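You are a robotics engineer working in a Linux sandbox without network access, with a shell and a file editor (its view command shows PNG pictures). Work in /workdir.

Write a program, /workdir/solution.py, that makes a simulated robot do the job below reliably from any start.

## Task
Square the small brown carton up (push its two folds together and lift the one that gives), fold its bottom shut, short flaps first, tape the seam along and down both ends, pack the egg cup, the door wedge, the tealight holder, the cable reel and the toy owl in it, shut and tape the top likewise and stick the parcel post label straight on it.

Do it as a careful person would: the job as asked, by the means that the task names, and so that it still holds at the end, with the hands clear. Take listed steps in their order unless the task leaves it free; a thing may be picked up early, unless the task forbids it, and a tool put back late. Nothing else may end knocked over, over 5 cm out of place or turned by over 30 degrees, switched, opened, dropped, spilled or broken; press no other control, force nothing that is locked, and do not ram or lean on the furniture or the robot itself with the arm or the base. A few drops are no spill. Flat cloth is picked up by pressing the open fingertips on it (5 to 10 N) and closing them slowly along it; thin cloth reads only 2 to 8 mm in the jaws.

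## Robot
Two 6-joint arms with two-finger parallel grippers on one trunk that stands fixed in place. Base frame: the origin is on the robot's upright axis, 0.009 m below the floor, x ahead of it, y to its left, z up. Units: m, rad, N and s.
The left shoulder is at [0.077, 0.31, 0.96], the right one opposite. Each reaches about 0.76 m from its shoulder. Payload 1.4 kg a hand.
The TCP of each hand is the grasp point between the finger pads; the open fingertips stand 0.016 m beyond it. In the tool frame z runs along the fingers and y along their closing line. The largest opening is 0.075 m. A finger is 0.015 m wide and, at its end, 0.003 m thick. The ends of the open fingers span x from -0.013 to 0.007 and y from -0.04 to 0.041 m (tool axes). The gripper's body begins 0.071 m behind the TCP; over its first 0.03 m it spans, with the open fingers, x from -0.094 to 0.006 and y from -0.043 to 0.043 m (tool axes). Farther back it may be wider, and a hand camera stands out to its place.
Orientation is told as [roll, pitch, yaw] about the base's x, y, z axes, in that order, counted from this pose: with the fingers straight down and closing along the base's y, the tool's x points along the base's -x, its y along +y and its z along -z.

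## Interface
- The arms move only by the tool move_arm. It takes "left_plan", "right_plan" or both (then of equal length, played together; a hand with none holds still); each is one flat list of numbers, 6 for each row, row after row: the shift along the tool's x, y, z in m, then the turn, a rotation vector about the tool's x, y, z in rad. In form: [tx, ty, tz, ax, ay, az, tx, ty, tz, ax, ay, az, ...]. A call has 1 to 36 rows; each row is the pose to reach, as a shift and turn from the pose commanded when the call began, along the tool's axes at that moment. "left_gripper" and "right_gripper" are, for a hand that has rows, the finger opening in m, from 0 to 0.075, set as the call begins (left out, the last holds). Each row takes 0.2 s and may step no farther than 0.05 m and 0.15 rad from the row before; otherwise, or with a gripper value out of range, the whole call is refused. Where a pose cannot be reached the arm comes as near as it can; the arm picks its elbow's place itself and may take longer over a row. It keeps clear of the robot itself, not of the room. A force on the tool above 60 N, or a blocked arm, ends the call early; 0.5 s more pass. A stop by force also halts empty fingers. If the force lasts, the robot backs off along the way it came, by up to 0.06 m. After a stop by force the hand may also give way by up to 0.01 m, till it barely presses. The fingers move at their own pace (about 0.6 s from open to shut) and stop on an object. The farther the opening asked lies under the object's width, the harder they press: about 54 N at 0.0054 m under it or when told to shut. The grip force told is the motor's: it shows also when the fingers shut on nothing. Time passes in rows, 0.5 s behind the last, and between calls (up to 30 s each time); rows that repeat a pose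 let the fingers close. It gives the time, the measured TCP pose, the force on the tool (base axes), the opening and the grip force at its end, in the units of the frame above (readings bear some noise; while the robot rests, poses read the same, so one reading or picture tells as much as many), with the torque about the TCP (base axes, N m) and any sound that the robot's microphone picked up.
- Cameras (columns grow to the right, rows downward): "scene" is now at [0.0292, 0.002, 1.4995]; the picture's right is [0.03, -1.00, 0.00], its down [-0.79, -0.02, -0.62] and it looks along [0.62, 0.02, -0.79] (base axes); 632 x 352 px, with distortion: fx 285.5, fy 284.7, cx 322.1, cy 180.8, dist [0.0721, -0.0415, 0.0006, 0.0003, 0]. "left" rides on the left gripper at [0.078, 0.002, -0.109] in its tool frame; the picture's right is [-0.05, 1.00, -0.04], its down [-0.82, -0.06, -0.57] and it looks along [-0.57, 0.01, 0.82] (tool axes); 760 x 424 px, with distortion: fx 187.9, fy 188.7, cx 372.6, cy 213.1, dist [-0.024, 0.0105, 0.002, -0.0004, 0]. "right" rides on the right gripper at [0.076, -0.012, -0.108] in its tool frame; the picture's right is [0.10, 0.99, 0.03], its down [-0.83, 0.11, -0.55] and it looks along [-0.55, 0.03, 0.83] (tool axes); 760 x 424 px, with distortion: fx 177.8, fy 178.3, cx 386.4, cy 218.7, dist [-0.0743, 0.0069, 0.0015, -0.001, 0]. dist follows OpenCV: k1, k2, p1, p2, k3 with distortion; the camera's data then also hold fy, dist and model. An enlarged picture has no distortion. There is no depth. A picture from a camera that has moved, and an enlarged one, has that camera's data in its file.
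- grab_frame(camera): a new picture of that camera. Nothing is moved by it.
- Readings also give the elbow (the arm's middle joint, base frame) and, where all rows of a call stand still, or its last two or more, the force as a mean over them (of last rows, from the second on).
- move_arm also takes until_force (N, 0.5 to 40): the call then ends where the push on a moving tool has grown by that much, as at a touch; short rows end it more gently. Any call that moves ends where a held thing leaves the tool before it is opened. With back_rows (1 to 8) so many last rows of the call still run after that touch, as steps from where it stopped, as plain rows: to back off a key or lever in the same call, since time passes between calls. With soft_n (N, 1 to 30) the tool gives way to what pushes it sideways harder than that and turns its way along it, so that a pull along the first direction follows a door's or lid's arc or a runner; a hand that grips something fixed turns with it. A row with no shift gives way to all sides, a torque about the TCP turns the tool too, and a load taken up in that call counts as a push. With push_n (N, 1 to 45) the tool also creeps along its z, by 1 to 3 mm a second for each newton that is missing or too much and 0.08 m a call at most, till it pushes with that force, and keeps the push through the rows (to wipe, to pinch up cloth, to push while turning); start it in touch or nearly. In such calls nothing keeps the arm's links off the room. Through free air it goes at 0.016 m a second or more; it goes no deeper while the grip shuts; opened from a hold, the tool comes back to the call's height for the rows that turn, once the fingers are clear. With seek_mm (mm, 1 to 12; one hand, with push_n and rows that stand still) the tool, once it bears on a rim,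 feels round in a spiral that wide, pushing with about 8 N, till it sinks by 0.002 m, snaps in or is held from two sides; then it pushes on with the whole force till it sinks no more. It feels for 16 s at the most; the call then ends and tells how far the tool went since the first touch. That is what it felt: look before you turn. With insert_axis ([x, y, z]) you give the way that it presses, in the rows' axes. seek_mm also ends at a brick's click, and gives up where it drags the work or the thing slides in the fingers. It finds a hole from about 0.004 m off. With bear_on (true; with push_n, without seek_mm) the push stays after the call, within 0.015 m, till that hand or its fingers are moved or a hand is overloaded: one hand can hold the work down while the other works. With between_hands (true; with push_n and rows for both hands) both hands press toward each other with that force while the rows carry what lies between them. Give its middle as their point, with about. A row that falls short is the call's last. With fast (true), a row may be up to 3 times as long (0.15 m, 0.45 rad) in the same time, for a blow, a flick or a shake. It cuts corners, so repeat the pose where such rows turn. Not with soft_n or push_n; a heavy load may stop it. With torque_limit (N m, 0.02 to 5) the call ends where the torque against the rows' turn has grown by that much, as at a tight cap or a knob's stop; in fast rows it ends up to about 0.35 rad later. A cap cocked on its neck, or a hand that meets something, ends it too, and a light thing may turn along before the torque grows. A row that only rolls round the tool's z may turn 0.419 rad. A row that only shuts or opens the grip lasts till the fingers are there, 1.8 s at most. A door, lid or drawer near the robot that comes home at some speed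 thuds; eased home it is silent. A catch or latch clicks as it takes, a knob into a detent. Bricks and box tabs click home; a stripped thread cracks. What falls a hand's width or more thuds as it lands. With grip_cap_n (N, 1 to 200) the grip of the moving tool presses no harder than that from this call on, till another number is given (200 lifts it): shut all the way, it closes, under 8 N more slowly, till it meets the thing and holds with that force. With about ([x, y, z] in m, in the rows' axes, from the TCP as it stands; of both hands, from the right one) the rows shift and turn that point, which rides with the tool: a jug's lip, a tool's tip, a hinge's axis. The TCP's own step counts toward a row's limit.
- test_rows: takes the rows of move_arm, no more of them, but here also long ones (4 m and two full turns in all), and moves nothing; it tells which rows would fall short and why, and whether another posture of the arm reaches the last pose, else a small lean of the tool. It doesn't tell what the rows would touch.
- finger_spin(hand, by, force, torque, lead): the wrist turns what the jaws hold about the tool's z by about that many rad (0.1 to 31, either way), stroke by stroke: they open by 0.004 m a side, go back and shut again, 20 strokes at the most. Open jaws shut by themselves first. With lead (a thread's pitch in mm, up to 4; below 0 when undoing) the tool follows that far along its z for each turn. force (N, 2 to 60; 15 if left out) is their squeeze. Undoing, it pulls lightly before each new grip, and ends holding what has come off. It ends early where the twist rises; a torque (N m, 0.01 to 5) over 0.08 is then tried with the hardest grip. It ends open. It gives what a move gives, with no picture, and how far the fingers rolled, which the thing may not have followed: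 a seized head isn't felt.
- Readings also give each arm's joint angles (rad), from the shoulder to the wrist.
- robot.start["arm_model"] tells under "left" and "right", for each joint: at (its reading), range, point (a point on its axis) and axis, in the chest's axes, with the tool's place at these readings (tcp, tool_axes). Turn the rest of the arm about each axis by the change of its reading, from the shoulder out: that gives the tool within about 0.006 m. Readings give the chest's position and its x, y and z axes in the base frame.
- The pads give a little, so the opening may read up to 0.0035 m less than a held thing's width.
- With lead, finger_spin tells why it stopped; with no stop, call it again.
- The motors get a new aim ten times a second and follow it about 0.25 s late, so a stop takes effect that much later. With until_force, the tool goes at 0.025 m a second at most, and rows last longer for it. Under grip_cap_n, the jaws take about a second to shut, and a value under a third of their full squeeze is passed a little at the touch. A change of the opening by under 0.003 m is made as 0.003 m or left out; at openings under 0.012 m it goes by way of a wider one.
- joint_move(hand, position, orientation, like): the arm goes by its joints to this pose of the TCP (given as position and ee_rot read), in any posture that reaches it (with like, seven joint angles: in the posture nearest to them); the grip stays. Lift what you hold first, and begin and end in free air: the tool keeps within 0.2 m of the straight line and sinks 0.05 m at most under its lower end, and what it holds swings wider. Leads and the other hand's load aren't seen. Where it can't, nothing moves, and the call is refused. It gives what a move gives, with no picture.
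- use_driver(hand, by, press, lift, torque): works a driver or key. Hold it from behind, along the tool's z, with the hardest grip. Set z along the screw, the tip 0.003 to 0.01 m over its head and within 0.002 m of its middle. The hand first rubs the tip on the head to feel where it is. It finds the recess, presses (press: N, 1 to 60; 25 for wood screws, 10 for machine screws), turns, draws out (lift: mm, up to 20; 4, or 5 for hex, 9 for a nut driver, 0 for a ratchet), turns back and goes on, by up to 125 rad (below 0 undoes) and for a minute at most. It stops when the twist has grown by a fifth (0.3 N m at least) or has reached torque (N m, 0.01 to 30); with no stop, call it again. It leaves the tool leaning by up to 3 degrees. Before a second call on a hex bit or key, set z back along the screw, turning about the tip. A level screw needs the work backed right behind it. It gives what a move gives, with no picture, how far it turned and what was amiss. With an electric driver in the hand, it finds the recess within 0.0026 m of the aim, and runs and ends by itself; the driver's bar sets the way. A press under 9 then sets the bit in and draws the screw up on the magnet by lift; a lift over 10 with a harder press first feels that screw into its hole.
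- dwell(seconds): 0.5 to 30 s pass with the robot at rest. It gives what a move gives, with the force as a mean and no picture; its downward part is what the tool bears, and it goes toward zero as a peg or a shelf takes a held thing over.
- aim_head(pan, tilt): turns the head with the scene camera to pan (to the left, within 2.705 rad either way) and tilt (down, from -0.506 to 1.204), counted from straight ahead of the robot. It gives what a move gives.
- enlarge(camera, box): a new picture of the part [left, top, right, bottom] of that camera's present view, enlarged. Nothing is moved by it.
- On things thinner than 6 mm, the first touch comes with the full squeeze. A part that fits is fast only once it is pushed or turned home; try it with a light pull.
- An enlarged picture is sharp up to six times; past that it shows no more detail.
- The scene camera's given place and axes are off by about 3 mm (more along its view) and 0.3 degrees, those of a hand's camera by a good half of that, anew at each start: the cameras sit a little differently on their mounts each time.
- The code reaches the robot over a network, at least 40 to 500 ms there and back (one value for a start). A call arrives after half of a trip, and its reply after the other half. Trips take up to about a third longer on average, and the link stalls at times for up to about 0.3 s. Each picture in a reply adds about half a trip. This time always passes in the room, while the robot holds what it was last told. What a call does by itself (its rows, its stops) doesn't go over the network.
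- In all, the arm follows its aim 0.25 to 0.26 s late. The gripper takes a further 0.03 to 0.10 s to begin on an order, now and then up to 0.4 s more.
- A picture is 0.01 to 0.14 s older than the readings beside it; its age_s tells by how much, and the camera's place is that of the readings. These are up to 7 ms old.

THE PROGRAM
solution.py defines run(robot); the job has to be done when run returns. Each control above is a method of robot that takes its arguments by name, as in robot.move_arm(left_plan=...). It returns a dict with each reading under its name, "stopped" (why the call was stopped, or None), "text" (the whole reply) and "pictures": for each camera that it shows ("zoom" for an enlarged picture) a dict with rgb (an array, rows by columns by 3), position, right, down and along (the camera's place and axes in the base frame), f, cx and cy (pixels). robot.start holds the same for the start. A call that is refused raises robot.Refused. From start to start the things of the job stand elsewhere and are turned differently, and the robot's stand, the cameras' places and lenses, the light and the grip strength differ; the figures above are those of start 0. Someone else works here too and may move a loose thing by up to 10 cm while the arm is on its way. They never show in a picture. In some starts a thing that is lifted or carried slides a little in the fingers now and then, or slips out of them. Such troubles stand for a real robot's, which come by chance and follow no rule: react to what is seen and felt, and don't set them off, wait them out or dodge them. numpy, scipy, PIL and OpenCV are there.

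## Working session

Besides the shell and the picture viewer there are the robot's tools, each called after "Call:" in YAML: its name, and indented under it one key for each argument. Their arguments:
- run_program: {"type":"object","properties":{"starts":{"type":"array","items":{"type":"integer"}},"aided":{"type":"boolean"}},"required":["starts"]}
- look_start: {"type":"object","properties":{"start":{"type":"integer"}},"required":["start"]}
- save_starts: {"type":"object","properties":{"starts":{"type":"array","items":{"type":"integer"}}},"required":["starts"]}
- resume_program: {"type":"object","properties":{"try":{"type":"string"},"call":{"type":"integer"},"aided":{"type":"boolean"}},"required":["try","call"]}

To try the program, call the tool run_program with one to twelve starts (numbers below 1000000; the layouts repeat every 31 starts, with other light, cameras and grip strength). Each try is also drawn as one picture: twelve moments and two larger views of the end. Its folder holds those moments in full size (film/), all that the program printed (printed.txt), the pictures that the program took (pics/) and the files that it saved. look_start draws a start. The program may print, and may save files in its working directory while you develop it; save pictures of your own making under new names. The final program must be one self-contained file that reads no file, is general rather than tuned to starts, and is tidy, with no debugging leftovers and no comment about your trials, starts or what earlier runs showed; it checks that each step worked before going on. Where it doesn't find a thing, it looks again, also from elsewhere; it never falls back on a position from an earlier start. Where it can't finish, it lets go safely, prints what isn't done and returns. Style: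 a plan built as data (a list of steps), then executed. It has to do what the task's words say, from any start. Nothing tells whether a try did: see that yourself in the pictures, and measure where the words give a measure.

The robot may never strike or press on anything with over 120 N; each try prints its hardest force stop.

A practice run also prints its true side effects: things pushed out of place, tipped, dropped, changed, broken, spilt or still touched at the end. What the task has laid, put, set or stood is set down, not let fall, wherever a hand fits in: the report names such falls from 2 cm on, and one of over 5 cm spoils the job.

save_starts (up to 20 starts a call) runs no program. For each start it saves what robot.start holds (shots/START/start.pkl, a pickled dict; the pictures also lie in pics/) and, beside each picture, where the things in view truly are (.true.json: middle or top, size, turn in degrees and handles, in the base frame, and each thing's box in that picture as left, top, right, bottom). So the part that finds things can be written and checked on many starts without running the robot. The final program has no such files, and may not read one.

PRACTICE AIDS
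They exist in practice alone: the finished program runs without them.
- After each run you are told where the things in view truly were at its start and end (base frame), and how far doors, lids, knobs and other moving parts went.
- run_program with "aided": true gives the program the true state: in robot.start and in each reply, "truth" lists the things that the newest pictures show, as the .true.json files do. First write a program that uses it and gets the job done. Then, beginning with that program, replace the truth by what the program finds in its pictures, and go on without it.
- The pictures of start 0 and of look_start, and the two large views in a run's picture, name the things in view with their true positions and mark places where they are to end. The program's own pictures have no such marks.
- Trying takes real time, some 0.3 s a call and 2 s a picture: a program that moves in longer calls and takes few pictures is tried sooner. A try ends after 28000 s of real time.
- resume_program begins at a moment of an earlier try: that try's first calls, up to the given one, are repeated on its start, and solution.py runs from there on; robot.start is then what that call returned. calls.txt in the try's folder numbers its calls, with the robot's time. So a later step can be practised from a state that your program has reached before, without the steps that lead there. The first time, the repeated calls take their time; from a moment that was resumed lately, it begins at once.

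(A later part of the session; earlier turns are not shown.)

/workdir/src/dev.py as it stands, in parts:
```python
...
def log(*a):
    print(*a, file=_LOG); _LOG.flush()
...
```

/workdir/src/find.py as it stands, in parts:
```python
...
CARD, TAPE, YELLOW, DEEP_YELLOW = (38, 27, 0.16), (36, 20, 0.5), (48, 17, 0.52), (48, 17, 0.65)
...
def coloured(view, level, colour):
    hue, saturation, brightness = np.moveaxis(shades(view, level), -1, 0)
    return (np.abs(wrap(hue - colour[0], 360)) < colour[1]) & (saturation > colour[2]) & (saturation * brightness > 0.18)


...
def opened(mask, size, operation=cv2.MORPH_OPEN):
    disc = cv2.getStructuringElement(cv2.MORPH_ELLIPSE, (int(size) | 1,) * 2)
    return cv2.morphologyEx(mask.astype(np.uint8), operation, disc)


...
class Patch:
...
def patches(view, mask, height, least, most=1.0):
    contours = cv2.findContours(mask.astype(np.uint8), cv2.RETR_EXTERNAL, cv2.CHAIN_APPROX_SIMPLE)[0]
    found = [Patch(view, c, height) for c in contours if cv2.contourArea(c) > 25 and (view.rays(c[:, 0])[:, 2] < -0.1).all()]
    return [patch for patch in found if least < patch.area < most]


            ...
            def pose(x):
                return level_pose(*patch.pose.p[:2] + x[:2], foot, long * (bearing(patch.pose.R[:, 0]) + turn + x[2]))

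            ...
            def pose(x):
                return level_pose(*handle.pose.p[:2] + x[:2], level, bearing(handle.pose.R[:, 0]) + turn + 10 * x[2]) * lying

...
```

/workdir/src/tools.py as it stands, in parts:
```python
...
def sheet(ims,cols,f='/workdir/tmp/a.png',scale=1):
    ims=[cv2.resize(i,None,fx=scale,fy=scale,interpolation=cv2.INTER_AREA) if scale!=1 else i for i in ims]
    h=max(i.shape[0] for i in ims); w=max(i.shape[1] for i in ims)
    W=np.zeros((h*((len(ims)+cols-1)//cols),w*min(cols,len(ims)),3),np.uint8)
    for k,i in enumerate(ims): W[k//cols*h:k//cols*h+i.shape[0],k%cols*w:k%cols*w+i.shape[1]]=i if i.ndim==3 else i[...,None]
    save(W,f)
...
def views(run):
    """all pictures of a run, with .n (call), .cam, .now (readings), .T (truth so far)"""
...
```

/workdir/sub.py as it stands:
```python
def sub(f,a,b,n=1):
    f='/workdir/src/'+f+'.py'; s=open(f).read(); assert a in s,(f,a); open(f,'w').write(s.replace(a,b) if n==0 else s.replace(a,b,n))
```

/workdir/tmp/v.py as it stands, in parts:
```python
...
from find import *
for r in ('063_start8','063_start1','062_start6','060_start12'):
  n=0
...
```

```bash
cd /workdir && cat src/tape.py && cat src/handle.py
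```

```text
from carry import *  # LOCAL

# ---------------------------------------------------------------- taping

ROLLER, ROLLER_RADIUS = vec(0.235, -0.033, 0), 0.0125


def carrying(lean, roll=0, side=-1):
    """The hand on the gun's handle, with its camera toward the roller (side 1) or away from it."""
    return Pose([0.037 + 0.007 * side, 0, -0.006 * abs(math.cos(roll * DEG))], rot(AHEAD, roll * DEG) @ axes(leaning(AHEAD, lean * DEG), side * AHEAD))


TAPING = carrying(5, 0, 1)


def take_gun(bench, grasp):
    take_up(bench, 'right', 'tape gun', bench.find_gun, lambda gun: gun * grasp, 0.032 if abs(grasp.R[2, 1]) > 0.7 else 0.023, 200)


def gun_grasps(rig, gun):
    """The cost and best grasp for each way of holding the gun; the hand may come rolled, as the handle settles square in the jaws."""
    options = {(lean, face + roll, side): abs(lean - 10) / 100 + abs(roll) / 25
               for lean in range(-35, 46, 10) for face, most in ((0, 32), (90, 22), (180, 32), (270, 22))
               for side in (1, -1) for roll in np.linspace(-most, most, 9)}
    costs = rate(rig, 'right', options, lambda *o: [before(gun * carrying(*o), gap) for gap in (0, 0.07)], 0.05,
                 [gun_boxes(gun)[1:] + rig.obstacles['table']] * 2, ('tape gun', 'table', 'arm')).reshape(-1, 9)
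    return costs.min(1), [list(options)[9 * k + best] for k, best in enumerate(costs.argmin(1))]


def gun_stops(bench):
    """Free places for the gun, at any turn and on any side on which it lies firmly."""
    for yaw, lying in itertools.product(np.arange(12) * 30 * DEG, GUN_SIDES[:3]):
        gun = level_pose(*-0.07 * heading(yaw), yaw) * lying
        spot = bench.free_spot(vec(0.42, -0.52), 0.06, 0.13, ['tape gun'], gun.at(GUN_BALLS[::2, :3]))
        yield gun.moved(vec(*spot, bench.level))


def lies_at(gun, place):
    return norm(gun.p - place.p) < 0.025 and gun.angle_to(place) < 10 * DEG


def move_gun(bench, place):
    """Lays the gun at this place; where one grasp does not suit both ends, it is laid down and taken anew on the way."""
    rig = bench.rig
    for _ in range(5):
        if lies_at(bench.find_gun(), place):
            return
        stops, rated = [], []
        for more in ([bench.gun, place], gun_stops(bench)):
            stops += more
            rated += [gun_grasps(rig, stop) for stop in stops[len(rated):]]
            costs = np.array([cost for cost, _ in rated])
            legs = (costs[:, None] + costs).min(-1) + 2
            if legs[0, 1] < 5.5:
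                break
        onward = np.where(np.arange(len(stops)) == 1, 0, np.minimum(legs[:, 1], (legs + legs[:, 1]).min(1)))
        stop = 1 + (legs[0] + onward)[1:].argmin()
        hold = (costs[0] + costs[stop]).argmin()
        log('choose move_gun', stop, stops[stop], vec(*rated[0][1][hold]), vec(*rated[stop][1][hold]).tolist(), '%.2f' % (legs[0, stop] - 3), np.round([costs[0, hold], legs[0, 1], onward[stop]], 1))  # DEV
        take_gun(bench, carrying(*rated[0][1][hold]))
        lay_down(bench, 'right', stops[stop] * carrying(*rated[stop][1][hold]))
        bench.gun = stops[stop]  # DEV
        rig.park()
    raise Failed('the tape gun does not stay where it is laid')


def gun_place(bench, grasps, left_limit):
    """A place for the gun, right of this limit, where the hand can take it in these grasps; gives its cost too."""
    def place(x, y, yaw):
        return level_pose(x, y, bench.level + GUN_HEIGHT, yaw * DEG)

    def unfit(gun):
        inset = bench.table.local(gun.at([(0.057, 0, 0), (0.129, 0.0265, 0), (0.15, 0, 0)]))[:, :2].min()
        leftmost = max(box.corners()[:, 1].max() for box in gun_boxes(gun))
        return 20 * shortfall(inset, 0.075) + 10 * shortfall(left_limit - leftmost, 0.09) + abs(bearing(gun.R[:, 0]) + 2) / 10

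    options = itertools.product(np.arange(0.28, 0.6, 0.02), np.arange(-0.76, -0.48, 0.02), range(-130, -40, 8))
    best, cost = choose(bench.rig, 'right', {option: unfit(place(*option)) for option in options},
                        lambda *o: [(place(*o) * grasp).moved(z * UP) for grasp in grasps for z in (0, 0.07)],
                        0.05, None, ('tape gun', 'table', 'carton', 'arm'))
    return place(*best), cost


def lay_gun_aside(bench):
    """Clears the flat carton's right fold, if possible with the gun lying ready for taping."""
    bench.squaring_place = squaring_place(bench)
    limit = min(fold.at(right_fold(0))[1] for fold in (left_fold(bench), bench.squaring_place))
    place, cost = gun_place(bench, [TAPING, carrying(15)], limit)
    bench.gun_rest = place if cost < 1.5 else None
    move_gun(bench, bench.gun_rest or gun_place(bench, [carrying(25)], limit)[0])


def lay_gun_ready(bench):
    bench.gun_rest = bench.gun_rest or gun_place(bench, [TAPING, carrying(15)], bench.packing_spot[1] - 0.12)[0]
    move_gun(bench, bench.gun_rest)


def put_gun_back(bench):
    rig = bench.rig
    rig.obstacles['its place'] = gun_boxes(bench.gun_home)
    spot = bench.free_spot(bench.carton.pose.p, 0.16, 0.11, ['carton'])
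    del rig.obstacles['its place']
    set_carton(bench, spot, bearing(bench.carton.pose.R[:, 0]))
    rig.park()
    move_gun(bench, bench.gun_home)


def present_grasp(bench):
    """How the gun sits in the jaws. If it has swung far, the table is to straighten it as it is laid back."""
    bench.confirm_load('right')
    grasp = see_grasp(bench.rig.look('right'), bench.level, bench.rig.pose('right'), TAPING)
    bench.hold('right', 'tape gun', bench.gun * grasp)
    bench.taken['right'] = bench.gun * TAPING.toward(grasp, 0.5)
    require(grasp.angle_to(TAPING) < 10 * DEG and norm(grasp.p - TAPING.p) < 0.012, 'the tape gun has slid in the hand')
    return grasp


def lay_strip(bench):
    """The left hand holds the flaps shut while the gun rolls up the right end and along the seam, past its middle."""
    rig, lid = bench.rig, bench.carton.lid()
    way, grasp = -lid.R[:, 0], TAPING
    wall = -Carton.LENGTH / 2 - Carton.BOARD - ROLLER_RADIUS

    def holding(height, force, turn, tilt):
        toward = rot(UP, turn * DEG) @ -way
        return Aim(fingertips(lid.at(-0.068, 0, height), leaning(toward, tilt * DEG), -toward), -force * UP)

    def rolling(along, height, lean, push=0.0, press=0.0):
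        axle = np.cross(UP, way)
        x = rot(axle, lean * DEG) @ -UP
        R = np.column_stack([x, np.cross(axle, x), axle])
        gun = Pose(lid.at(-along, 0, height) - R @ ROLLER, R)
        return Aim(gun * grasp, push * way - press * UP, grasp.local(ROLLER))

    def roll(*aims):
        rig.move({'right': list(aims)}, step=0.008, turn=0.06, rest=2)
        state(bench, np.round(lid.local((rig.pose('right') * grasp.inv()).at(ROLLER)), 4))  # DEV
        return lid.local(rig.pose('right').at(grasp.local(ROLLER)))

    hold, _ = choose(rig, 'left', {(turn, tilt): abs(turn) / 60 + abs(tilt - 40) / 50 for turn in (0, 10, 20, 30) for tilt in (35, 45, 55, 65)},
                     lambda *o: [holding(0.075, 0, *o), holding(0, 0, *o)], 0.06, None, ('carton', 'arm'))
    bring(rig, {'left': holding(0.075, 0, *hold), 'right': rolling(wall - 0.025, -0.032, -25)}, {'left': 0.06, 'right': None})
    bench.confirm_carton()
    grasp = present_grasp(bench)
    stages = [(0.045, 0), (0.03, 10), (0.002, 18), (0.002, 25)] if bench.carton.flaps[1, NEAR] < 80 * DEG else [(0.002, 0), (0.002, 23)]
    rig.move({'left': [holding(*stage, *hold) for stage in stages]}, step=0.01, rest=1)
    state(bench, ('holding', np.round(lid.local(rig.pose('left').at(TIP)), 4)))  # DEV
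    require(lid.local(rig.pose('left').at(TIP))[2] < 0.025, 'the flaps do not go down')
    bench.expect(bench.carton.folded(dict.fromkeys(range(4), 90)), bench.carton)
    push = 6 + 0.5 * bench.attempt
    roller = roll(rolling(wall, -0.034, -25), rolling(wall, -0.034, -25, push))
    lid = lid.moved(np.clip(-roller[0] - wall, -0.012, 0.012) * way)
    roll(rolling(wall, -0.062, -25, push))
    roll(rolling(wall, -0.006, -25, push), rolling(wall + 0.003, 0.006, -25, 3), rolling(wall + 0.01, 0.02, -20), rolling(-0.104, 0.016, -10))
    roller = roll(rolling(-0.104, ROLLER_RADIUS, 0), rolling(-0.104, ROLLER_RADIUS, 0, 0.5, push + 2))
    require(roller[2] > -0.004, 'the roller has slipped off the edge')
    roll(rolling(0.03, ROLLER_RADIUS, 0, 1, push + 2))
    roll(rolling(0.03, 0.03, -5), rolling(0.01, 0.145, -25))
    rig.move({'left': [holding(0.002, 0, *hold), holding(0.07, 0, *hold)]}, step=0.012)


def tape_end(bench):
    """Tapes the right end and its half of the seam, and looks at the strip from the head and the right hand."""
    rig = bench.rig
    rig.park()
    lay_gun_ready(bench)
    set_carton(bench, bench.spot, ACROSS, 0.035)
    rig.park()
    take_gun(bench, TAPING)
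    lay_strip(bench)
    rig.park('left')
    lay_down(bench, 'right', bench.gun_rest * TAPING)
    carton = bench.find_carton()
    lid = carton.lid()
    seam = lid.at([(x, 0, 0) for x in np.linspace(0, 0.1, 6)])
    end = lid.at([(Carton.LENGTH / 2 + Carton.BOARD, 0, -z) for z in (0.015, 0.025, 0.035)])
    close = bench.hand_view('right', np.vstack([seam, end]), unit(lid.R[:, 0] + UP), carton.panels())
    rig.park()
    for name, points, views in (('seam', seam, (bench.view, close)), ('end', end, (close,))):
        require(any(taped_share(view, bench.level, points, lid.R[:, 1]) > 0.65 for view in views), 'the tape has not stuck to the ' + name)
from bench import *  # LOCAL

# ---------------------------------------------------------------- moving the carton

ACROSS = -90 * DEG
PINCHES = [(slant, side) for slant in range(-50, 51, 10) for side in (1, -1) if slant * side <= 20]


def bring(rig, goals, openings=None):
    """Takes the hands to these poses, one after the other; a hand that is in the way makes room and comes second."""
    def go(hand):
        rig.travel(hand, goals[hand], openings[hand] if openings else 0.0)

    first, *second = goals
    q = rig.arm[first].inverse([goals[first]])[0]
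    if second and rig.room(first, q)[0] < min(0.03, rig.room(first, q, None, ['arm'])[0]):
        rig.park(*second)
    go(first)
    for hand in second:
        try:
            go(hand)
        except NoWay:
            rig.park(first)
            go(hand)
            go(first)


def take_hold(bench, ways):
    """Comes to the first touch of each hand."""
    bring(bench.rig, {h: eased(way[0], 0.022) for h, way in ways.items()})
    bench.confirm_carton()
    bench.rig.move({h: [eased(way[0]), way[0]] for h, way in ways.items()}, step=0.012, turn=0.09, rest=1)


def let_off(rig, ways, gap=0.025):
    rig.move({h: [eased(way[-1]), eased(way[-1], gap)] for h, way in ways.items()}, step=0.012)


def shove(bench, spot, turn):
    """Slides and turns the standing carton on the table, between a fingertip on each of two walls."""
    rig, carton = bench.rig, bench.carton
    shift = np.r_[spot[:2] - carton.pose.p[:2], 0]
    shares = np.linspace(0, 1, 2 + int(max(abs(turn) / (18 * DEG), norm(shift) / 0.06)))
    cartons = [carton.at(carton.pose.turned(UP, s * turn).moved(s * shift)) for s in shares]
    halfway = carton.at(carton.pose.turned(UP, turn / 2))
    left = min(range(4), key=lambda side: halfway.on_wall(side, 1)[1][1])
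    touches = {h: [Touch(*c.on_wall(side, 5, 0.025)) for c in cartons] for h, side in zip(HANDS, (left, left ^ 1))}
    ways = steer(rig, touches, [c.panels() for c in cartons])
    take_hold(bench, ways)
    bench.expect(cartons[-1])
    rig.move(ways, step=0.012, turn=0.09, rest=2)
    let_off(rig, ways)
    bench.find_carton()


def lead_by_flap(bench, options, poses, result, scenes=None):
    """One hand leads the carton by a flap. Of poses(*option), the first leads to the pinch and the last two away from it."""
    rig = bench.rig
    picks = {h: choose(rig, h, options, poses, 0.003, scenes, ('carton', 'arm')) for h in HANDS}
    hand = min(picks, key=lambda h: picks[h][1])
    way = poses(*picks[hand][0])
    log('choose lead', hand, np.round(picks[hand][0], 3).tolist(), '%.2f' % picks[hand][1])  # DEV
    rig.park(OTHER[hand])
    rig.travel(hand, way[0], 0.05)
    bench.confirm_carton()
    bench.expect(result, bench.carton)
    rig.move({hand: way[1]}, step=0.015, rest=1)
    rig.grip(hand, 0, 6, grip_cap_n=25)
    try:
        rig.move({hand: way[2:-2]}, step=0.012, turn=0.08, rest=2)
        state(bench, rig.width(hand))  # DEV
    finally:
        rig.grip(hand, 0.05)
    rig.move({hand: way[-2]}, step=0.008, rest=2)
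    rig.move({hand: way[-1]}, step=0.015)
    rig.park()
    bench.find_carton()


def draw(bench, spot, turn):
    """Slides and turns the carton by a flap; as long as both its ends are open, a squeeze would flatten it again."""
    carton = bench.carton
    goal = carton.at(carton.pose.turned(UP, turn).moved(np.r_[spot[:2] - carton.pose.p[:2], 0]))

    def poses(flap, slant, side):
        along = carton.wall(flap).R[:, 0]
        start = Pose(carton.on_flap(flap, 0)[0], axes(leaning(along, slant * DEG), side * along))
        end = goal.pose * carton.pose.inv() * start
        return [start.moved(0.055 * UP), start, end, end, end.moved(0.055 * UP)]

    lead_by_flap(bench, {(flap, slant, side): abs(slant) / 100 + 5 * abs(carton.flaps[1, flap])
                         for flap in range(4) for slant, side in PINCHES}, poses, goal)


def set_carton(bench, spot, yaw=ACROSS, slack=0.02):
    """Brings the carton to this spot and turn by the shorter way."""
    for _ in range(5):
        pose = bench.carton.pose
        turn = wrap(yaw - bearing(pose.R[:, 0]), math.pi)
        if norm(spot[:2] - pose.p[:2]) < slack and abs(turn) < 5.5 * slack:
            return
        (shove if bench.carton.flaps.max() > 70 * DEG else draw)(bench, spot, turn)
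        slack *= 1.2
    raise Failed('the carton does not stay where it is put')


def half_turn(bench):
    """Turns the carton till its taped end, passing on the robot's side, is on the left."""
    bench.find_carton()
    for _ in range(5):
        lid = bench.carton.lid()
        taped = max((1, -1), key=lambda end: taped_share(bench.view, bench.level, lid.at(np.outer((.05, .065, .08, .095), end * AHEAD)), lid.R[:, 1]))
        to_go = (bearing(taped * lid.R[:, 0]) / DEG - 30) % 360 - 60
        if to_go < 60:
            return set_carton(bench, bench.spot)
        shove(bench, bench.spot, ((135 if to_go > 150 else 45) - to_go) * DEG)
        bench.rig.park()
        bench.find_carton()
    raise Failed('the carton does not turn')


def lay_over(bench, spot):
    """Lifts the standing carton by a fingertip on each end wall, near the robot's side, so that its weight lays it over."""
    rig, carton = bench.rig, bench.carton
    axis, pivot = heading(bearing(carton.pose.R[:, 0])), vec(0, -0.052, -0.003)
    poses = []
    for share, angle, rise in ((0, 0, 0), (0.2, 12, 0.035), (0.5, 45, 0.07), (0.8, 80, 0.08), (0.9, 90, 0.04), (1, 90, 0.004)):
        turned = carton.pose.turned(axis, -angle * DEG, carton.pose.at(pivot))
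        poses.append(turned.moved(np.r_[share * (spot[:2] - carton.pose.at(pivot)[:2]), rise]))
    touches = {hand: [Touch(pose.at(pivot - side * (Carton.LENGTH / 2 + Carton.BOARD) * AHEAD), 8.5 * side * axis)
                      for pose in poses] for hand, side in zip(HANDS, (1, -1))}
    ways = steer(rig, touches, [carton.at(pose).panels() for pose in poses])
    take_hold(bench, ways)
    bench.expect(carton.at(poses[-1]).resting(bench.level), carton)
    for k in range(1, len(poses)):
        rig.move({h: ways[h][k] for h in HANDS}, step=0.008, turn=0.08, rest=1)
        state(bench, (k, [np.round((rig.pose(h).p - rig.aim[h].p) * 1000) for h in HANDS]))  # DEV
    let_off(rig, ways)
    bench.find_carton()


def stand_up(bench, spot):
    """Pinches the lying carton's upper flap on the robot's side and raises that end till the carton stands."""
    carton = bench.carton
    axis = heading(bearing(carton.pose.R[:, 0]))
    ahead = np.cross(UP, axis)
    pinch = carton.pose.local(carton.pose.p - 0.108 * ahead + (Carton.WIDTH + Carton.BOARD) / 2 * UP)
    shift = np.r_[vec(max(spot[0] - 0.02, 0.385), spot[1]) - carton.pose.p[:2], 0]

    def raised(angle, lift=0.0):
        pose = carton.pose.turned(axis, -angle * DEG).moved(min(1, angle / 55) * shift - 0.06 * math.sin(2 * angle * DEG) * ahead)
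        return carton.at(pose).resting(bench.level + lift)

    stages = {angle: raised(angle, 0.012 * (0 < angle < 90)).pose for angle in (0, 12, 25, 45, 60, 65, 70, 80, 90)}

    def poses(first, last, slant, side):
        def pinching(angle, pitch):
            along = rot(axis, -pitch * DEG) @ ahead
            return Pose(stages[angle].at(pinch), axes(math.cos(slant * DEG) * along + math.sin(slant * DEG) * axis, side * axis))

        start, end = pinching(0, first), pinching(90, last).moved(0.02 * ahead)
        return [start.moved(-0.047 * ahead + first * 5e-4 * (ahead + UP)), start, pinching(first, first), pinching(45, 45), pinching(last, last),
                pinching(last, last).moved(-0.012 * UP), end, end.moved(0.05 * UP)]

    lead_by_flap(bench, {(first, last, slant, side): (first + 90 - last) / 100 + abs(slant) / 200
                         for first in (0, 12, 25) for last in (60, 65, 70, 80) for slant, side in PINCHES}, poses, raised(90))
    require(abs(bench.carton.pose.R[2, 2]) > 0.9, 'the carton does not stand')


def stand_bottom_up(bench):
    if abs(bench.carton.pose.R[2, 2]) < 0.9:
        stand_up(bench, bench.spot)


def turn_over(bench):
    if bench.carton.pose.R[2, 2] > 0.9 and bench.carton.flaps[1, FAR] > 45 * DEG:
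        set_carton(bench, bench.spot, ACROSS, 0.03)
        lay_over(bench, vec(max(0.44, bench.spot[0]), bench.spot[1] - 0.06))
    if abs(bench.carton.pose.R[2, 2]) < 0.9:
        stand_up(bench, bench.packing_spot)
    if bench.carton.flaps[1, FAR] > 45 * DEG:
        raise Failed('the carton has not turned over')
```

```bash
cd /workdir && cat src/tools.py && cat src/bench.py
```

```text
"""offline helpers"""
import sys, json, glob, pickle, os, time
sys.path.insert(0,'/workdir/src')
from rig import *
from PIL import Image
np.set_printoptions(precision=4,suppress=True,linewidth=170)
Pose.__repr__ = lambda s: '[%.4f %.4f %.4f | %.1f %.1f %.1f]' % (*s.p, *np.degrees(to_rpy(s.R)))
ARM={h:Arm(h) for h in HANDS}
def load(f):
    f=sorted(glob.glob(f))[0] if '*' in f else f
    d=json.load(open(f[:-4]+'.json')); d['rgb']=np.array(Image.open(f).convert('RGB'))
    v=View(d); v.file=f
    return v
def ortho(v,frame,x0,x1,y0,y1,res,grid=None):
    xs=np.arange(x0,x1,res); ys=np.arange(y1,y0,-res)
    X,Y=np.meshgrid(xs,ys)
    uv=v.project(frame.at(np.stack([X,Y,0*X],-1))).astype(np.float32)
    im=cv2.remap(v.rgb,uv[...,0],uv[...,1],cv2.INTER_CUBIC)
    if grid:
        o=im.copy()
        for x in np.arange(np.ceil(x0/grid),x1/grid):
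            c=int(round((x*grid-x0)/res)); cv2.line(o,(c,0),(c,im.shape[0]),(255,255,255),1); cv2.putText(im,'%d'%round(x*grid*1000),(c+1,10),0,0.33,(255,255,0))
        for y in np.arange(np.ceil(y0/grid),y1/grid):
            c=int(round((y1-y*grid)/res)); cv2.line(o,(0,c),(im.shape[1],c),(255,255,255),1); cv2.putText(im,'%d'%round(y*grid*1000),(1,c-1),0,0.33,(255,255,0))
        im=(0.8*im+0.2*o).astype(np.uint8)
    return im
def save(im,f='/workdir/tmp/a.png'): Image.fromarray(im).save(f)
def sheet(ims,cols,f='/workdir/tmp/a.png',scale=1):
    ims=[cv2.resize(i,None,fx=scale,fy=scale,interpolation=cv2.INTER_AREA) if scale!=1 else i for i in ims]
    h=max(i.shape[0] for i in ims); w=max(i.shape[1] for i in ims)
    W=np.zeros((h*((len(ims)+cols-1)//cols),w*min(cols,len(ims)),3),np.uint8)
    for k,i in enumerate(ims): W[k//cols*h:k//cols*h+i.shape[0],k%cols*w:k%cols*w+i.shape[1]]=i if i.ndim==3 else i[...,None]
    save(W,f)
def rundir(run): return sorted(glob.glob('/workdir/runs/%s*'%run if 'start' not in run else '/workdir/runs/'+run))[0]
def recs(run):
    out=[]
    with open(rundir(run)+'/rec.pkl','rb') as f:
        while True:
            try: out.append(pickle.load(f))
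            except EOFError: return out
def short(n): return n.replace('small brown carton ', '').replace('small brown ', '')
def views(run):
    """all pictures of a run, with .n (call), .cam, .now (readings), .T (truth so far)"""
    fs=[f for f in sorted(glob.glob(rundir(run)+'/pics/*.png'),key=lambda f:int(os.path.basename(f).split('_')[0])) if not os.path.basename(f).startswith('000')]
    rs=recs(run); k=sum(r['name'] in('grab_frame','enlarge') for r in rs)
    out=[];now=None;T={}
    metas=[(f,json.load(open(f[:-4]+'.json'))) for f in fs]; i=0
    for r in rs:
        if 'left_position' in r: now=r
        for t in r.get('truth',[]): T[short(t['name'])]=dict(t,n=r['n'])
        if r['name'] in('grab_frame','enlarge'):
            c=list(r['cams'].values())[0]
            j=next((j for j in range(i,len(metas)) if abs(metas[j][1]['f']-c['f'])<.01 and abs(metas[j][1]['cx']-c['cx'])<.01 and np.allclose(metas[j][1]['position'],c['position'],atol=1e-5)),None)
            if j is None: continue
            i=j+1
            v=load(metas[j][0]); v.n=r['n']; v.cam=r['args']['camera']; v.now=now; v.T=dict(T); v.zoom=r['name']=='enlarge'
            if v.cam in HANDS and now:
                v.mount=P(now,v.cam).inv()*v.pose; v.q=ARM[v.cam].joints(now[v.cam+'_joint angles']); v.pose=ARM[v.cam].forward(v.q+r['offset'][v.cam])*v.mount
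            if now: v.arms=arms_of(now,r['offset'])
            out.append(v)
    return out
def P(r,h): return Pose(r[h+'_position'],from_rpy(r[h+'_ee_rot']))
def start(n): return pickle.load(open(f'/workdir/shots/{n}/start.pkl','rb'))
def truth(n):
    T={}
    for f in glob.glob(f'/workdir/shots/{n}/pics/*.true.json'):
        for t in json.load(open(f))['things']: T[short(t['name'])]=t
    return T
from see import *
def arms_of(now,off=None):
    b=[ARM[h].balls(ARM[h].joints(now[h+'_joint angles'])+(0 if off is None else off[h]),now[h+'_gripper_width']) for h in HANDS]
    return np.vstack([x[0] for x in b]),np.concatenate([x[1] for x in b])
def draw(v,boxes,im=None,col=(255,0,0)):
    im=v.rgb.copy() if im is None else im
    o,p,n=outline(v,boxes,0.004)
    if len(o):
      for u in v.project(on_boxes(boxes,o,p)): cv2.circle(im,(int(round(u[0])),int(round(u[1]))),0,col,-1)
    return im
from touch import *  # LOCAL

# ---------------------------------------------------------------- what is known of the table


class Bench:
    """The table and the things on it, as the head's camera places them."""

    def __init__(self, rig):
        self.rig = rig
        self.items, self.load, self.taken = {}, dict.fromkeys(HANDS), {}
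        self.wide = self.view = self.level = self.table = self.tray = self.spot = self.packing_spot = self.squaring_place = None
        self.carton = self.shapes = self.gun = self.gun_home = self.gun_rest = self.label = self.label_plan = None
        self.attempt = 0

    def view_of(self, point, half):
        """An enlarged picture from the head, this far (rad) to either side of a point."""
        wide = self.wide
        reach = min(half * wide.K[0, 0], wide.w / 2 - 1) * vec(1, wide.h / wide.w)
        middle = np.clip(wide.project(point), reach, vec(wide.w, wide.h) - reach)
        self.view = self.rig.look('scene', [*middle - reach, *middle + reach])
        return self.view

    def overview(self):
        return self.view_of(self.wide.pose.at(0, 0, 1), 0.8)

    def hand_view(self, hand, points, side=UP, boxes=()):
        rig = self.rig
        rig.travel(hand, rig.arm[hand].forward(viewing_postures(rig, hand, points, side, boxes)[0]))
        return rig.look(hand)

    def seek(self, name, see, place, half, hand=None):
        """Looks where a thing should be, then all over the table with the arms aside, then through the free hands."""
        found = hand and see(self.rig.look(hand)) or see(self.view_of(place, half))
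        if not found:
            self.rig.park()
            found = see(self.view_of(place, half)) or see(self.overview())
            found = found and (see(self.view_of(getattr(found, 'pose', found).p, half)) or found)
        for hand, y in zip(HANDS, (0.1, -0.45)):
            if not found and self.load[hand] is None:
                found = see(self.hand_view(hand, ring(0.2, 0) + vec(self.table.at(0.2, 0.65, 0)[0], y, self.level)))
                self.rig.park(hand)
        if not found:
            raise Failed('the %s is not to be seen' % name)
        return found

    def find_table(self):
        """Turns the head till it sees the flat carton, whose size tells the table's height."""
        guess = self.rig.now['chest position'][2] - 0.22
        for pan in (-0.3, 0.1, -0.7):
            self.rig.call('aim_head', pan=pan, tilt=1.0)
            self.wide = self.rig.look('scene')
            view = self.overview()
            carton = search_carton(view, guess, card_votes(view, guess, [], 4), 4, flat_carton(0.5, 0, guess, -90 * DEG), range(-80, 90, 10))
            found = see_level(self.view_of(carton.pose.p, 0.42), carton, guess)
            if found:
                self.level, self.table = found[0], see_table(self.wide, found[0])
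                self.rig.obstacles['table'] = [Box(self.table * Pose([0.4, 0.66, -0.3]), (0.41, 0.68, 0.3))]
                self.rig.obstacles['back'] = [Box(self.table * Pose([0.7, 1.0, 0]), (0.21, 0.35, 0.08))]
                return self.expect(found[1])
        raise Failed('the carton is not to be seen')

    def expect(self, carton, *others):
        """The carton should be like this from now on, though it may turn out like one of the others."""
        self.carton = carton.renamed()
        self.shapes = [self.carton] + [other.renamed() for other in others]
        self.rig.obstacles['carton'] = carton.panels()

    def see_carton(self, view):
        others = [box for name in ('tape gun', 'leaflet', *ITEMS) for box in self.rig.obstacles.get(name, ())]
        return see_carton(view, self.level, others, self.shapes)

    def find_carton(self):
        self.expect(self.seek('carton', self.see_carton, self.carton.pose.p, 0.47))
        compare(self)  # DEV
        return self.carton

    def confirm_carton(self):
        """Makes sure that the carton was not moved while the arms were on their way."""
        pose, seen = self.carton.pose, self.see_carton(self.view_of(self.carton.pose.p, 0.47))
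        if seen and (norm(seen.pose.p - pose.p) > 0.012 or seen.pose.angle_to(pose) > 7 * DEG):
            self.expect(seen)
            raise Failed('the carton has been moved')

    def floor(self, eye, point):
        """The height that a loose thing stands at there; None where none can be seen, being off the table or behind something."""
        boxes = [Box(box.pose, box.half + 0.005) for name in ('carton', 'tape gun') for box in self.rig.obstacles.get(name, ())]
        if self.rig.obstacles['table'][0].distance(point) > 0.04 or ray_depths(eye, (point - eye)[None], boxes)[0] < 1:
            return None
        return self.level + 0.004 * (self.tray is None or self.tray.distance(point) < 0.01)

    def find_item(self, name, hand=None):
        place = self.items[name].pose.p if name in self.items else self.table.at(0.2, 1.05, 0)
        item = self.seek(name, lambda view: see_item(view, self.level, name, self.floor), place, 0.3, hand)
        self.items[name], self.rig.obstacles[name] = item, [item]
        return item

    def find_gun(self, hand=None):
        place = self.gun.at(0.07, 0, 0) if self.gun else self.table.at(0.25, 0.3, 0)
        self.gun = self.seek('tape gun', lambda view: see_gun(view, self.level, *self.rig.obstacles['table'], self.gun), place, 0.35, hand)
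        self.rig.obstacles['tape gun'] = gun_boxes(self.gun)
        return self.gun

    def see_label(self, view=None):
        return see_label(view or self.view_of(self.label.p, 0.22), self.level, self.level + FEEDER_HEIGHT)

    def find_label(self):
        place = self.label.p if self.label else self.table.at(0.4, 0.8, FEEDER_HEIGHT)
        self.label = self.seek('label', self.see_label, place, 0.22)
        self.rig.obstacles['feeder'] = [Box(self.label * Pose([0.026, 0, -FEEDER_HEIGHT / 2]), (0.06, 0.06, FEEDER_HEIGHT / 2))]
        return self.label

    def hold(self, hand, name, pose):
        """Notes that the hand has gripped a thing in this pose."""
        rig, self.load[hand], self.taken[hand] = self.rig, name, pose
        rig.obstacles.pop(name, None)
        if name in ITEMS:
            item = self.items[name]
            ends = item.pose.at(np.outer((-1, 1), (item.half[0] - item.half[1]) * AHEAD))
            rig.held[hand] = np.c_[pose.local(ends), np.full(2, item.half[1] + 0.003)]
        else:
            self.gun_home = self.gun_home or self.gun
            rig.held[hand] = np.c_[pose.local(self.gun.at(GUN_BALLS[:, :3])), GUN_BALLS[:, 3]]
            rig.payload[hand] = (GUN_WEIGHT, pose.local(self.gun.at(0.1, 0.01, 0)))

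    def let_go(self, hand, pose=None):
        """Notes that the hand's load now stands where the hand has this pose or, with no pose, that it is lost."""
        rig, name = self.rig, self.load[hand]
        self.load[hand], rig.held[hand], rig.payload[hand] = None, None, (0.0, np.zeros(3))
        if pose and name in ITEMS:
            self.items[name] = Box(pose * self.taken[hand].inv() * self.items[name].pose, self.items[name].half)
            rig.obstacles[name] = [self.items[name]]
        elif pose:
            self.gun = pose * self.taken[hand].inv() * self.gun
            rig.obstacles[name] = gun_boxes(self.gun)

    def has_lost(self, hand):
        return self.load[hand] not in (None, 'label') and self.rig.width(hand) < 0.01

    def confirm_load(self, hand):
        require(not self.has_lost(hand), 'the %s has slipped out of the hand' % self.load[hand])

    def free_spot(self, wish, radius, inset, ignore=(), shape=((0, 0, 0),)):
        """The place nearest to this one that leaves so much room round a shape and lies so far from the table's edge."""
        steps = np.arange(-0.25, 0.25, 0.005)
        spots = np.array([(wish[0] + x, wish[1] + y, self.level + 0.012) for x in steps for y in steps])
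        room = np.min([box.distance(spots[:, None] + shape).min(1) for name, boxes in self.rig.obstacles.items()
                       if name not in ('table', *ignore) for box in boxes], 0)
        lack = np.maximum(radius - room, 0) + np.maximum(inset - self.table.local(spots)[:, 0], 0)
        return spots[(norm(spots[:, :2] - wish[:2]) + 4 * lack).argmin(), :2]


def survey(bench):
    rig = bench.rig
    for hand in HANDS:
        rig.jump(hand, PARK[hand])
    bench.find_table()
    compare(bench, True)  # DEV
    rig.obstacles['leaflet'] = [see_leaflet(bench.wide, bench.level) or Box(bench.table * Pose([0.7, 0.5, 0]), (0.2, 0.3, 0.3))]
    bench.find_gun()
    bench.find_label()
    middle = np.mean([bench.find_item(name).pose.p for name in ITEMS], 0)
    bench.tray = see_tray(bench.view_of(middle, 0.3), bench.level, middle)
    rig.obstacles['tray'] = [bench.tray]
    bench.spot = bench.free_spot(vec(0.37, -0.19), 0.165, 0.105, ('carton', 'tape gun'))
    bench.packing_spot = bench.free_spot(vec(0.37, bench.spot[1] - 0.12), 0.15, 0.095, ('carton', 'tape gun'))
    log('table', bench.table, 'spots', bench.spot, bench.packing_spot)  # DEV


def fit_arm(hand, views, carton, level):
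    """The joint offsets, shift and camera mount with which all these pictures show the carton where it is."""
    arm, boxes = Arm(hand), carton.panels()

    def model(x):
        arm.shift = x[6:9]
        for view in views:
            view.pose = arm.forward(view.q + x[:6]) * Pose(x[9:12], rotv(x[12:])) * view.mount
            view.arms = arm.balls(view.q + x[:6], view.opening)
        return boxes

    spreads = vec(.008, .01, .012, .04, .025, .04, .012, .008, .01, .002, .002, .002, .003, .003, .003)
    return fit_outline(views, level, model, spreads, (0.2, 0.14, 0.08, 0.05, 0.03, 0.02, 0.015))


def calibrate(bench, hand):
    """Learns where the hand truly is, by looking at the flat carton in postures as unlike as can be."""
    rig, carton = bench.rig, bench.find_carton()
    rim = carton.pose.at([(u, 0, v) for u in np.linspace(-.185, .185, 7) for v in (-.125, .125)] +
                         [(u, 0, v) for u in (-.185, .185) for v in (-.09, -.03, .03, .09)])
    rig.obstacles['carton'] = [Box(bench.table * Pose([0.4, 0.66, 0]), (0.45, 0.7, 0.08))]
    postures, picked, views = viewing_postures(rig, hand, rim)[:100], [0], []
    while len(picked) < 6:
        picked.append(norm((postures[:, None] - postures[picked]) * [2, 2, 2, 1, 1, .7]).min(1).argmax())
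    for q in sorted(postures[picked], key=lambda q: q[5]):
        rig.travel(hand, rig.arm[hand].forward(q))
        rig.wait(0.5)
        views.append(rig.look(hand))
        views[-1].q, views[-1].opening = rig.read_joints(hand), rig.width(hand)
    rig.park(hand)
    bench.expect(carton)
    bench.confirm_carton()
    x, share = fit_arm(hand, views, carton, bench.level)
    log('calib', hand, np.round(x[:6] / DEG, 1), np.round(x[6:12] * 1000, 1), '%.2f' % share)  # DEV
    require(share > 0.6 - 0.04 * bench.attempt, 'the %s hand does not find the carton where the head saw it' % hand)
    rig.offset[hand], rig.arm[hand].shift, rig.lens[hand] = x[:6], x[6:9], Pose(x[9:12], rotv(x[12:]))
    rig.aim[hand] = Aim(rig.pose(hand))
    rig.travel(hand, PARK[hand])
```

```bash
cd /workdir && cat > tmp/c.py <<'E'
import sys; sys.path.insert(0,'/workdir/src')
from tools import *
import find; find.log=print
from find import *
vs=[v for v in views('063_start8') if v.cam=='right' and 380<=v.n<=386]
for v in vs:
    c=v.T['carton']; print(v.n,c['centre'],v.T['egg cup']['centre'],v.T['egg cup']['n'])
    level=c['centre'][2]-0.05
    m=opened(coloured(v,level,DEEP_YELLOW),3)
    f=patches(v,m,c['centre'][2]-0.02,0.0003,0.008)
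    print([(p.pose.p-c['centre'],p.area) for p in f])
    sheet([v.rgb,(m*255).astype(np.uint8)],2)
E
python3 tmp/c.py; grep -n "DEEP_YELLOW\|^ITEMS\|^YELLOW" -A1 src/find.py src/see.py
```

```text
384 [0.311, -0.303, 0.802] [0.348, -0.011, 0.771] 384
[(array([ 0.0504,  0.2953, -0.02  ]), 0.001012847799335425), (array([ 0.0449,  0.2581, -0.02  ]), 0.0009488857386225069)]
src/find.py:6:CARD, TAPE, YELLOW, DEEP_YELLOW = (38, 27, 0.16), (36, 20, 0.5), (48, 17, 0.52), (48, 17, 0.65)
src/find.py-7-GREEN, BLUE, PURPLE, PINK, ANY_COLOUR = (132, 25, 0.25), (215, 24, 0.3), (278, 28, 0.2), (337, 27, 0.12), (0, 181, 0.2)
--
src/find.py:194:ITEMS = {'egg cup': (YELLOW, turned_part((.02, 0), (.023, .042))),
src/find.py-195-         'door wedge': (BLUE, vec(*[(x, y, z) for x, z in ((-.04, 0), (-.04, .032), (.04, 0), (.04, .003)) for y in (-.017, .017)])),
```

```bash
cd /workdir && cat src/rig.py
```

```text
from kin import *  # LOCAL

# ---------------------------------------------------------------- the robot


class View:
    """A picture with its camera."""

    def __init__(self, d):
        self.rgb = np.ascontiguousarray(d['rgb']).astype(np.uint8)
        u, _, vt = np.linalg.svd(np.column_stack([d['right'], d['down'], d['along']]))
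        self.pose = Pose(d['position'], u @ vt)
        self.K = np.array([[d['f'], 0, d['cx'] - 0.5], [0, d.get('fy', d['f']), d['cy'] - 0.5], [0, 0, 1.0]])
        self.dist = np.array(d.get('dist', np.zeros(5)), float)
        self.h, self.w = self.rgb.shape[:2]

    def project(self, points, pose=None):
        c = (pose or self.pose).local(points)
        z = np.maximum(c[..., 2], 1e-4)
        x, y = c[..., 0] / z, c[..., 1] / z
        k1, k2, p1, p2, k3 = self.dist
        r2 = np.minimum(x * x + y * y, 6.0)
        g = 1 + r2 * (k1 + r2 * (k2 + r2 * k3))
        xd = x * g + 2 * p1 * x * y + p2 * (r2 + 2 * x * x)
        yd = y * g + p1 * (r2 + 2 * y * y) + 2 * p2 * x * y
        return np.stack([self.K[0, 0] * xd + self.K[0, 2], self.K[1, 1] * yd + self.K[1, 2]], -1)

    def shows(self, points, rim=4):
        uv = self.project(points)
        return (self.pose.local(points)[..., 2] > 0.02) & np.all((uv > rim) & (uv < [self.w - rim, self.h - rim]), -1)

    def rays(self, pixels):
        pixels = np.asarray(pixels, float)
        n = cv2.undistortPointsIter(pixels.reshape(-1, 1, 2), self.K, self.dist, None, None,
                                    (cv2.TERM_CRITERIA_COUNT, 30, 0)).reshape(-1, 2)
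        return (np.c_[n, np.ones(len(n))] @ self.pose.R.T).reshape(pixels.shape[:-1] + (3,))

    def on_level(self, pixels, z):
        d = self.rays(pixels)
        return self.pose.p + d * ((z - self.pose.p[2]) / d[..., 2])[..., None]


class Aim(Pose):
    """A pose of the tool, with the force that it is to exert at a point given in its own axes."""

    def __init__(self, pose, force=None, point=None):
        super().__init__(pose.p, pose.R)
        self.force = np.array(getattr(pose, 'force', (0, 0, 0)) if force is None else force, float)
        self.point = np.array(getattr(pose, 'point', (0, 0, 0.013)) if point is None else point, float)

    def toward(self, other, share):
        return Aim(super().toward(other, share), self.force + share * (other.force - self.force), other.point)


PARK = {'left': Pose([0.10, 0.52, 1.0], from_rpy([0, 0, 1.3])), 'right': Pose([0.10, -0.52, 1.0], from_rpy([0, 0, -1.3]))}


class Rig:
    """The robot's controls, in true poses of the base frame."""

    def __init__(self, robot):
        self.robot = robot
        self.now = robot.start
        self.arm = {h: Arm(h) for h in HANDS}
        self.offset = {h: np.zeros(6) for h in HANDS}
        self.lens = {h: Pose(np.zeros(3)) for h in HANDS}
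        self.payload = {h: (0.0, np.zeros(3)) for h in HANDS}
        self.held = {h: None for h in HANDS}
        self.berth, self.whim, self.random = 0.025, 0.0, np.random.default_rng(0)
        self.obstacles = {'stand': [Box(Pose([0.045, 0, 0.6]), (0.115, 0.41, 0.295)),
                                    Box(Pose([-0.04, 0, 1.2]), (0.05, 0.05, 0.4))]}
        self.sent = {h: self.reading(h) for h in HANDS}
        self.aim = {h: Aim(self.pose(h)) for h in HANDS}
        self.camera = {h: View(self.now['pictures'][h]) for h in HANDS}
        for hand, view in self.camera.items():
            view.mount = self.reading(hand).inv() * view.pose

    def reading(self, hand):
        return Pose(self.now[hand + '_position'], from_rpy(self.now[hand + '_ee_rot']))

    def read_joints(self, hand):
        return self.arm[hand].joints(self.now[hand + '_joint angles'])

    def joints(self, hand):
        return self.read_joints(hand) + self.offset[hand]

    def pose(self, hand):
        return self.arm[hand].forward(self.joints(hand))

    def width(self, hand):
        return self.now[hand + '_gripper_width']

    def force(self, hand):
        """What the tool exerts at its aim's point, reckoned from how far the soft joints have given way."""
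        arm, q, (weight, middle) = self.arm[hand], self.joints(hand), self.payload[hand]
        sent = arm.inverse([self.sent[hand].moved(arm.shift)])[0][0] + self.offset[hand]
        torques = (sent - q) * arm.STIFFNESS - arm.torques(q, weight * UP, middle)
        levers = np.column_stack([arm.torques(q, way, self.aim[hand].point) for way in np.eye(3)])
        return np.linalg.lstsq(levers / arm.FRICTION[:, None], torques / arm.FRICTION, rcond=None)[0]

    def call(self, name, **arguments):
        try:
            reply = getattr(self.robot, name)(**arguments)
        except self.robot.Refused as refusal:
            raise Failed('%s was refused: %s' % (name, refusal)) from None
        if 'left_position' in reply:
            self.now = reply
        return reply

    def look(self, camera, box=None):
        """A new picture, or an enlarged part of it."""
        if box is None:
            view = View(self.call('grab_frame', camera=camera)['pictures'][camera])
        else:
            view = View(self.call('enlarge', camera=camera, box=[int(round(b)) for b in box])['pictures']['zoom'])
        if camera in HANDS:
            view.mount = self.reading(camera).inv() * view.pose
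            view.pose = self.pose(camera) * self.lens[camera] * view.mount
        view.arms = tuple(np.concatenate(part) for part in zip(*(self.balls(h) for h in HANDS)))
        return view

    def balls(self, hand, q=None, opening=None):
        return self.arm[hand].balls(self.joints(hand) if q is None else q,
                                    self.width(hand) if opening is None else opening, self.held[hand])

    def room(self, hand, q, opening=None, ignore=()):
        """For each of these postures, how far the arm stays from the obstacles, the other arm and itself."""
        middles, radii = self.balls(hand, q, opening)
        boxes = [box for name, boxes in self.obstacles.items() if name not in ignore for box in boxes]
        things = np.delete(np.min([box.distance(middles) for box in boxes], 0) - radii, Arm.SHOULDER, 1)
        own = norm(middles[:, Arm.OUTRIGGERS, None] - middles[:, None, Arm.UPPER]) - radii[Arm.OUTRIGGERS, None] - radii[Arm.UPPER]
        room = np.minimum(things.min(1), own.min((1, 2)) + 0.02)
        return room if 'arm' in ignore else np.minimum(room, self.apart((middles, radii), self.balls(OTHER[hand])))

    def apart(self, mine, theirs):
        """The gap between the arms' balls, less the berth that the robot insists on round its links."""
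        a, b = (np.r_[radii[:18] - 0.01, radii[18:-9], radii[-9:] + self.berth] for _, radii in (mine, theirs))
        return ((norm(mine[0][:, :, None] - theirs[0]) - b).min(-1) - a).min(-1)

    def route(self, hand, start, goal, opening=None, margin=0.02):
        """Postures that lead from start to goal clear of everything: two random trees, then short cuts."""
        ends = np.array([start, goal])
        at_ends = np.minimum(self.room(hand, ends, opening) - 0.002, margin)
        weights = vec(1, 1, 1, 0.6, 0.6, 0.4)

        def line(a, b):
            return np.linspace(a, b, 2 + int(np.abs((b - a) * weights).sum() / 0.06))

        def clear(a, b):
            q = line(a, b)
            need = (at_ends + 0.04 * norm((q[:, None] - ends) * weights)).min(1)
            return np.all(self.room(hand, q, opening) >= np.minimum(need, margin))

        random = self.random
        low, high = np.maximum(Arm.LOW + [0, .3, .5, .1, .1, .1], ends.min(0) - 0.9), np.minimum(Arm.HIGH - .1, ends.max(0) + 0.9)
        trees, way = ([[start]], [[goal]]), [start, goal] if clear(start, goal) else None
        for attempt in range(0 if way else 1500):
            mine, theirs = trees if attempt % 2 else trees[::-1]
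            target = low + (high - low) * random.random(6)
            branch = min(mine, key=lambda b: norm((b[-1] - target) * weights))
            new = branch[-1] + (target - branch[-1]) * min(1, random.uniform(0.1, 0.6) / norm((target - branch[-1]) * weights))
            if clear(branch[-1], new):
                mine.append(branch + [new])
                facing = min(theirs, key=lambda b: norm((b[-1] - new) * weights))
                if clear(new, facing[-1]):
                    way = (mine[-1] + facing[::-1])[::1 if attempt % 2 else -1]
                    break
        if way is None:
            raise NoWay('the %s arm finds no free way' % hand)
        for _ in range(40 if len(way) > 2 else 0):
            i, j = sorted(random.choice(len(way) - 1, 2, replace=False))
            a, b = (way[k] + random.random() * (way[k + 1] - way[k]) for k in (i, j))
            if clear(a, b):
                way[i + 1:j + 1] = [a, b]
        return np.vstack([np.linspace(a, b, 2 + int(np.abs(b - a).max() / 0.1))[1:] for a, b in zip(way, way[1:])])

    def travel(self, hand, goal, opening=None):
        """Goes through free air to a pose, and sets the fingers on the way."""
        arm = self.arm[hand]
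        goal = arm.reachable(goal)
        q = arm.inverse([self.aim[hand], goal])[0]
        way = self.route(hand, q[0], q[1], max(self.width(hand), opening or 0))
        path = [arm.forward(posture) for posture in way[:-1]] + [goal]
        self.move({hand: path}, None if opening is None else {hand: opening}, step=0.048, turn=0.14, rest=1)

    def commands(self, hand, aims):
        """The poses to send so that the soft joints come to rest at these aims."""
        arm = self.arm[hand]
        q = arm.inverse(aims)[0]
        weight, middle = self.payload[hand]
        torques = arm.torques(q, np.array([a.force for a in aims]), np.array([a.point for a in aims]))
        torques += arm.torques(q, weight * UP, middle)
        q = q - self.offset[hand] + torques / arm.STIFFNESS
        q = np.clip(q, arm.LOW + [.01, .01, .3, .01, .01, .01], arm.HIGH - 0.01)
        return [Pose(p - arm.shift, R) for p, R in zip(*arm.chain(q)[:2])]

    def jump(self, hand, pose):
        """Goes to a pose by the joints; this also tells exactly what the arm was last sent."""
        sent = self.commands(hand, [Aim(pose)])[0]
        self.call('joint_move', hand=hand, position=sent.p.tolist(), orientation=to_rpy(sent.R).tolist())
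        self.sent[hand], self.aim[hand] = sent, Aim(pose)

    def move(self, paths, grips=None, step=0.03, turn=0.12, rest=0, **options):
        """Plays the hands' lists of aims together."""
        paths = {h: [Aim(a) for a in (p if isinstance(p, list) else [p])] for h, p in paths.items()}
        rows = {h: [] for h in paths}
        last = {h: self.aim[h] for h in paths}
        for i in range(max(len(p) for p in paths.values())):
            goal = {h: p[min(i, len(p) - 1)] for h, p in paths.items()}
            for h, part in self.divide(last, goal, step, turn).items():
                rows[h] += part
            last = goal
        for h, aims in rows.items():
            for i in np.flatnonzero(self.arm[h].inverse(aims)[1] < 0):
                aims[i] = Aim(self.arm[h].reachable(aims[i]), aims[i].force, aims[i].point)
            last[h], rows[h] = aims[-1], self.commands(h, aims)
        sends = {h: [self.sent[h]] for h in paths}
        for goal in zip(*rows.values()):
            for h, part in self.divide({h: sends[h][-1] for h in paths}, dict(zip(rows, goal)), 0.048, 0.14).items():
                sends[h] += part
        sends = {h: s[1:] + s[-1:] * rest for h, s in sends.items()}
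        for first in range(0, len(sends[h]), 36):
            arguments = dict(options)
            for h in paths:
                steps = [self.sent[h].inv() * s for s in sends[h][first:first + 36]]
                arguments[h + '_plan'] = [float(v) for s in steps for v in (*s.p, *rlog(s.R))]
                if grips and h in grips and first == 0:
                    arguments[h + '_gripper'] = float(grips[h])
            reply = self.call('move_arm', **arguments)
            stopped = reply['stopped'] or ('out of reach' if 'out of reach' in reply['text'] else None)
            self.berth += 0.01 * ('would meet' in reply['text'] and 'body' not in reply['text'])
            for h in paths:
                self.sent[h] = self.reading(h) if stopped else sends[h][first:first + 36][-1]
                self.aim[h] = Aim(self.pose(h)) if stopped else last[h]
            if stopped:
                raise Failed('the move was stopped: %s' % stopped)

    @staticmethod
    def divide(starts, goals, step, turn):
        """Equally many rows for each hand, none longer than this step and turn."""
        n = max(max(norm(goals[h].p - starts[h].p) / step, starts[h].angle_to(goals[h]) / turn,
                    norm(Aim(goals[h]).force - Aim(starts[h]).force) / 2.5) for h in goals)
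        n = max(1, math.ceil(n - 1e-6))
        return {h: [starts[h].toward(goals[h], (k + 1) / n) for k in range(n)] for h in goals}

    def true_up(self, hand):
        """Makes up for what the joints' friction has left the tool short of its aim."""
        aim = self.aim[hand]
        self.move({hand: Aim(aim.moved(np.clip(aim.p - self.pose(hand).p, -0.012, 0.012)), aim.force, aim.point)}, rest=1)
        self.aim[hand] = aim

    def grip(self, hand, width, rows=4, **options):
        self.move({hand: [self.aim[hand]] * rows}, {hand: width}, **options)

    def wait(self, seconds):
        calls = math.ceil(seconds / 30)
        for _ in range(calls):
            self.call('dwell', seconds=max(0.5, seconds / calls))

    def park(self, *hands):
        for hand in hands or [h for h in HANDS if self.held[h] is None]:
            if norm(self.aim[hand].p - PARK[hand].p) > 0.02:
                self.travel(hand, PARK[hand])
```

```bash
cd /workdir && cat > tmp/e.py <<'E'
from sub import sub
sub('main', "        except Failed as trouble:", "        except (Failed, ValueError, LookupError, ArithmeticError, cv2.error) as trouble:")
sub('dev', "    log('XXXXX',trouble,'call',b.rig.n); b.fails+=1\n", "    log('XXXXX',trouble,'call',b.rig.n); b.fails+=1\n    if not isinstance(trouble,Failed):\n        import traceback; log(traceback.format_exc())\n")
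E
PYTHONPATH=. python3 tmp/e.py && ./mk FAILS=6 && ./dry 0 5 2>&1 | tail -20; ./mk FAILS=6
```

```text
0 sim 2104 s, cpu 45 s 
  gun_place r [0.5, -0.56, -98.0] 6.61 [0.5 0.5 0.4 1. ] 
  slide l [50, 20] 2.73 [1.9 0.8 0. 0. ] 
  gun_place r [0.5, -0.56, -98.0] 2.76 [0.5 0.5 0.4 1. ] 
  label plan ((2.11), 'right', (1, 0), 36, (42, 180, -1, 0))
5
```

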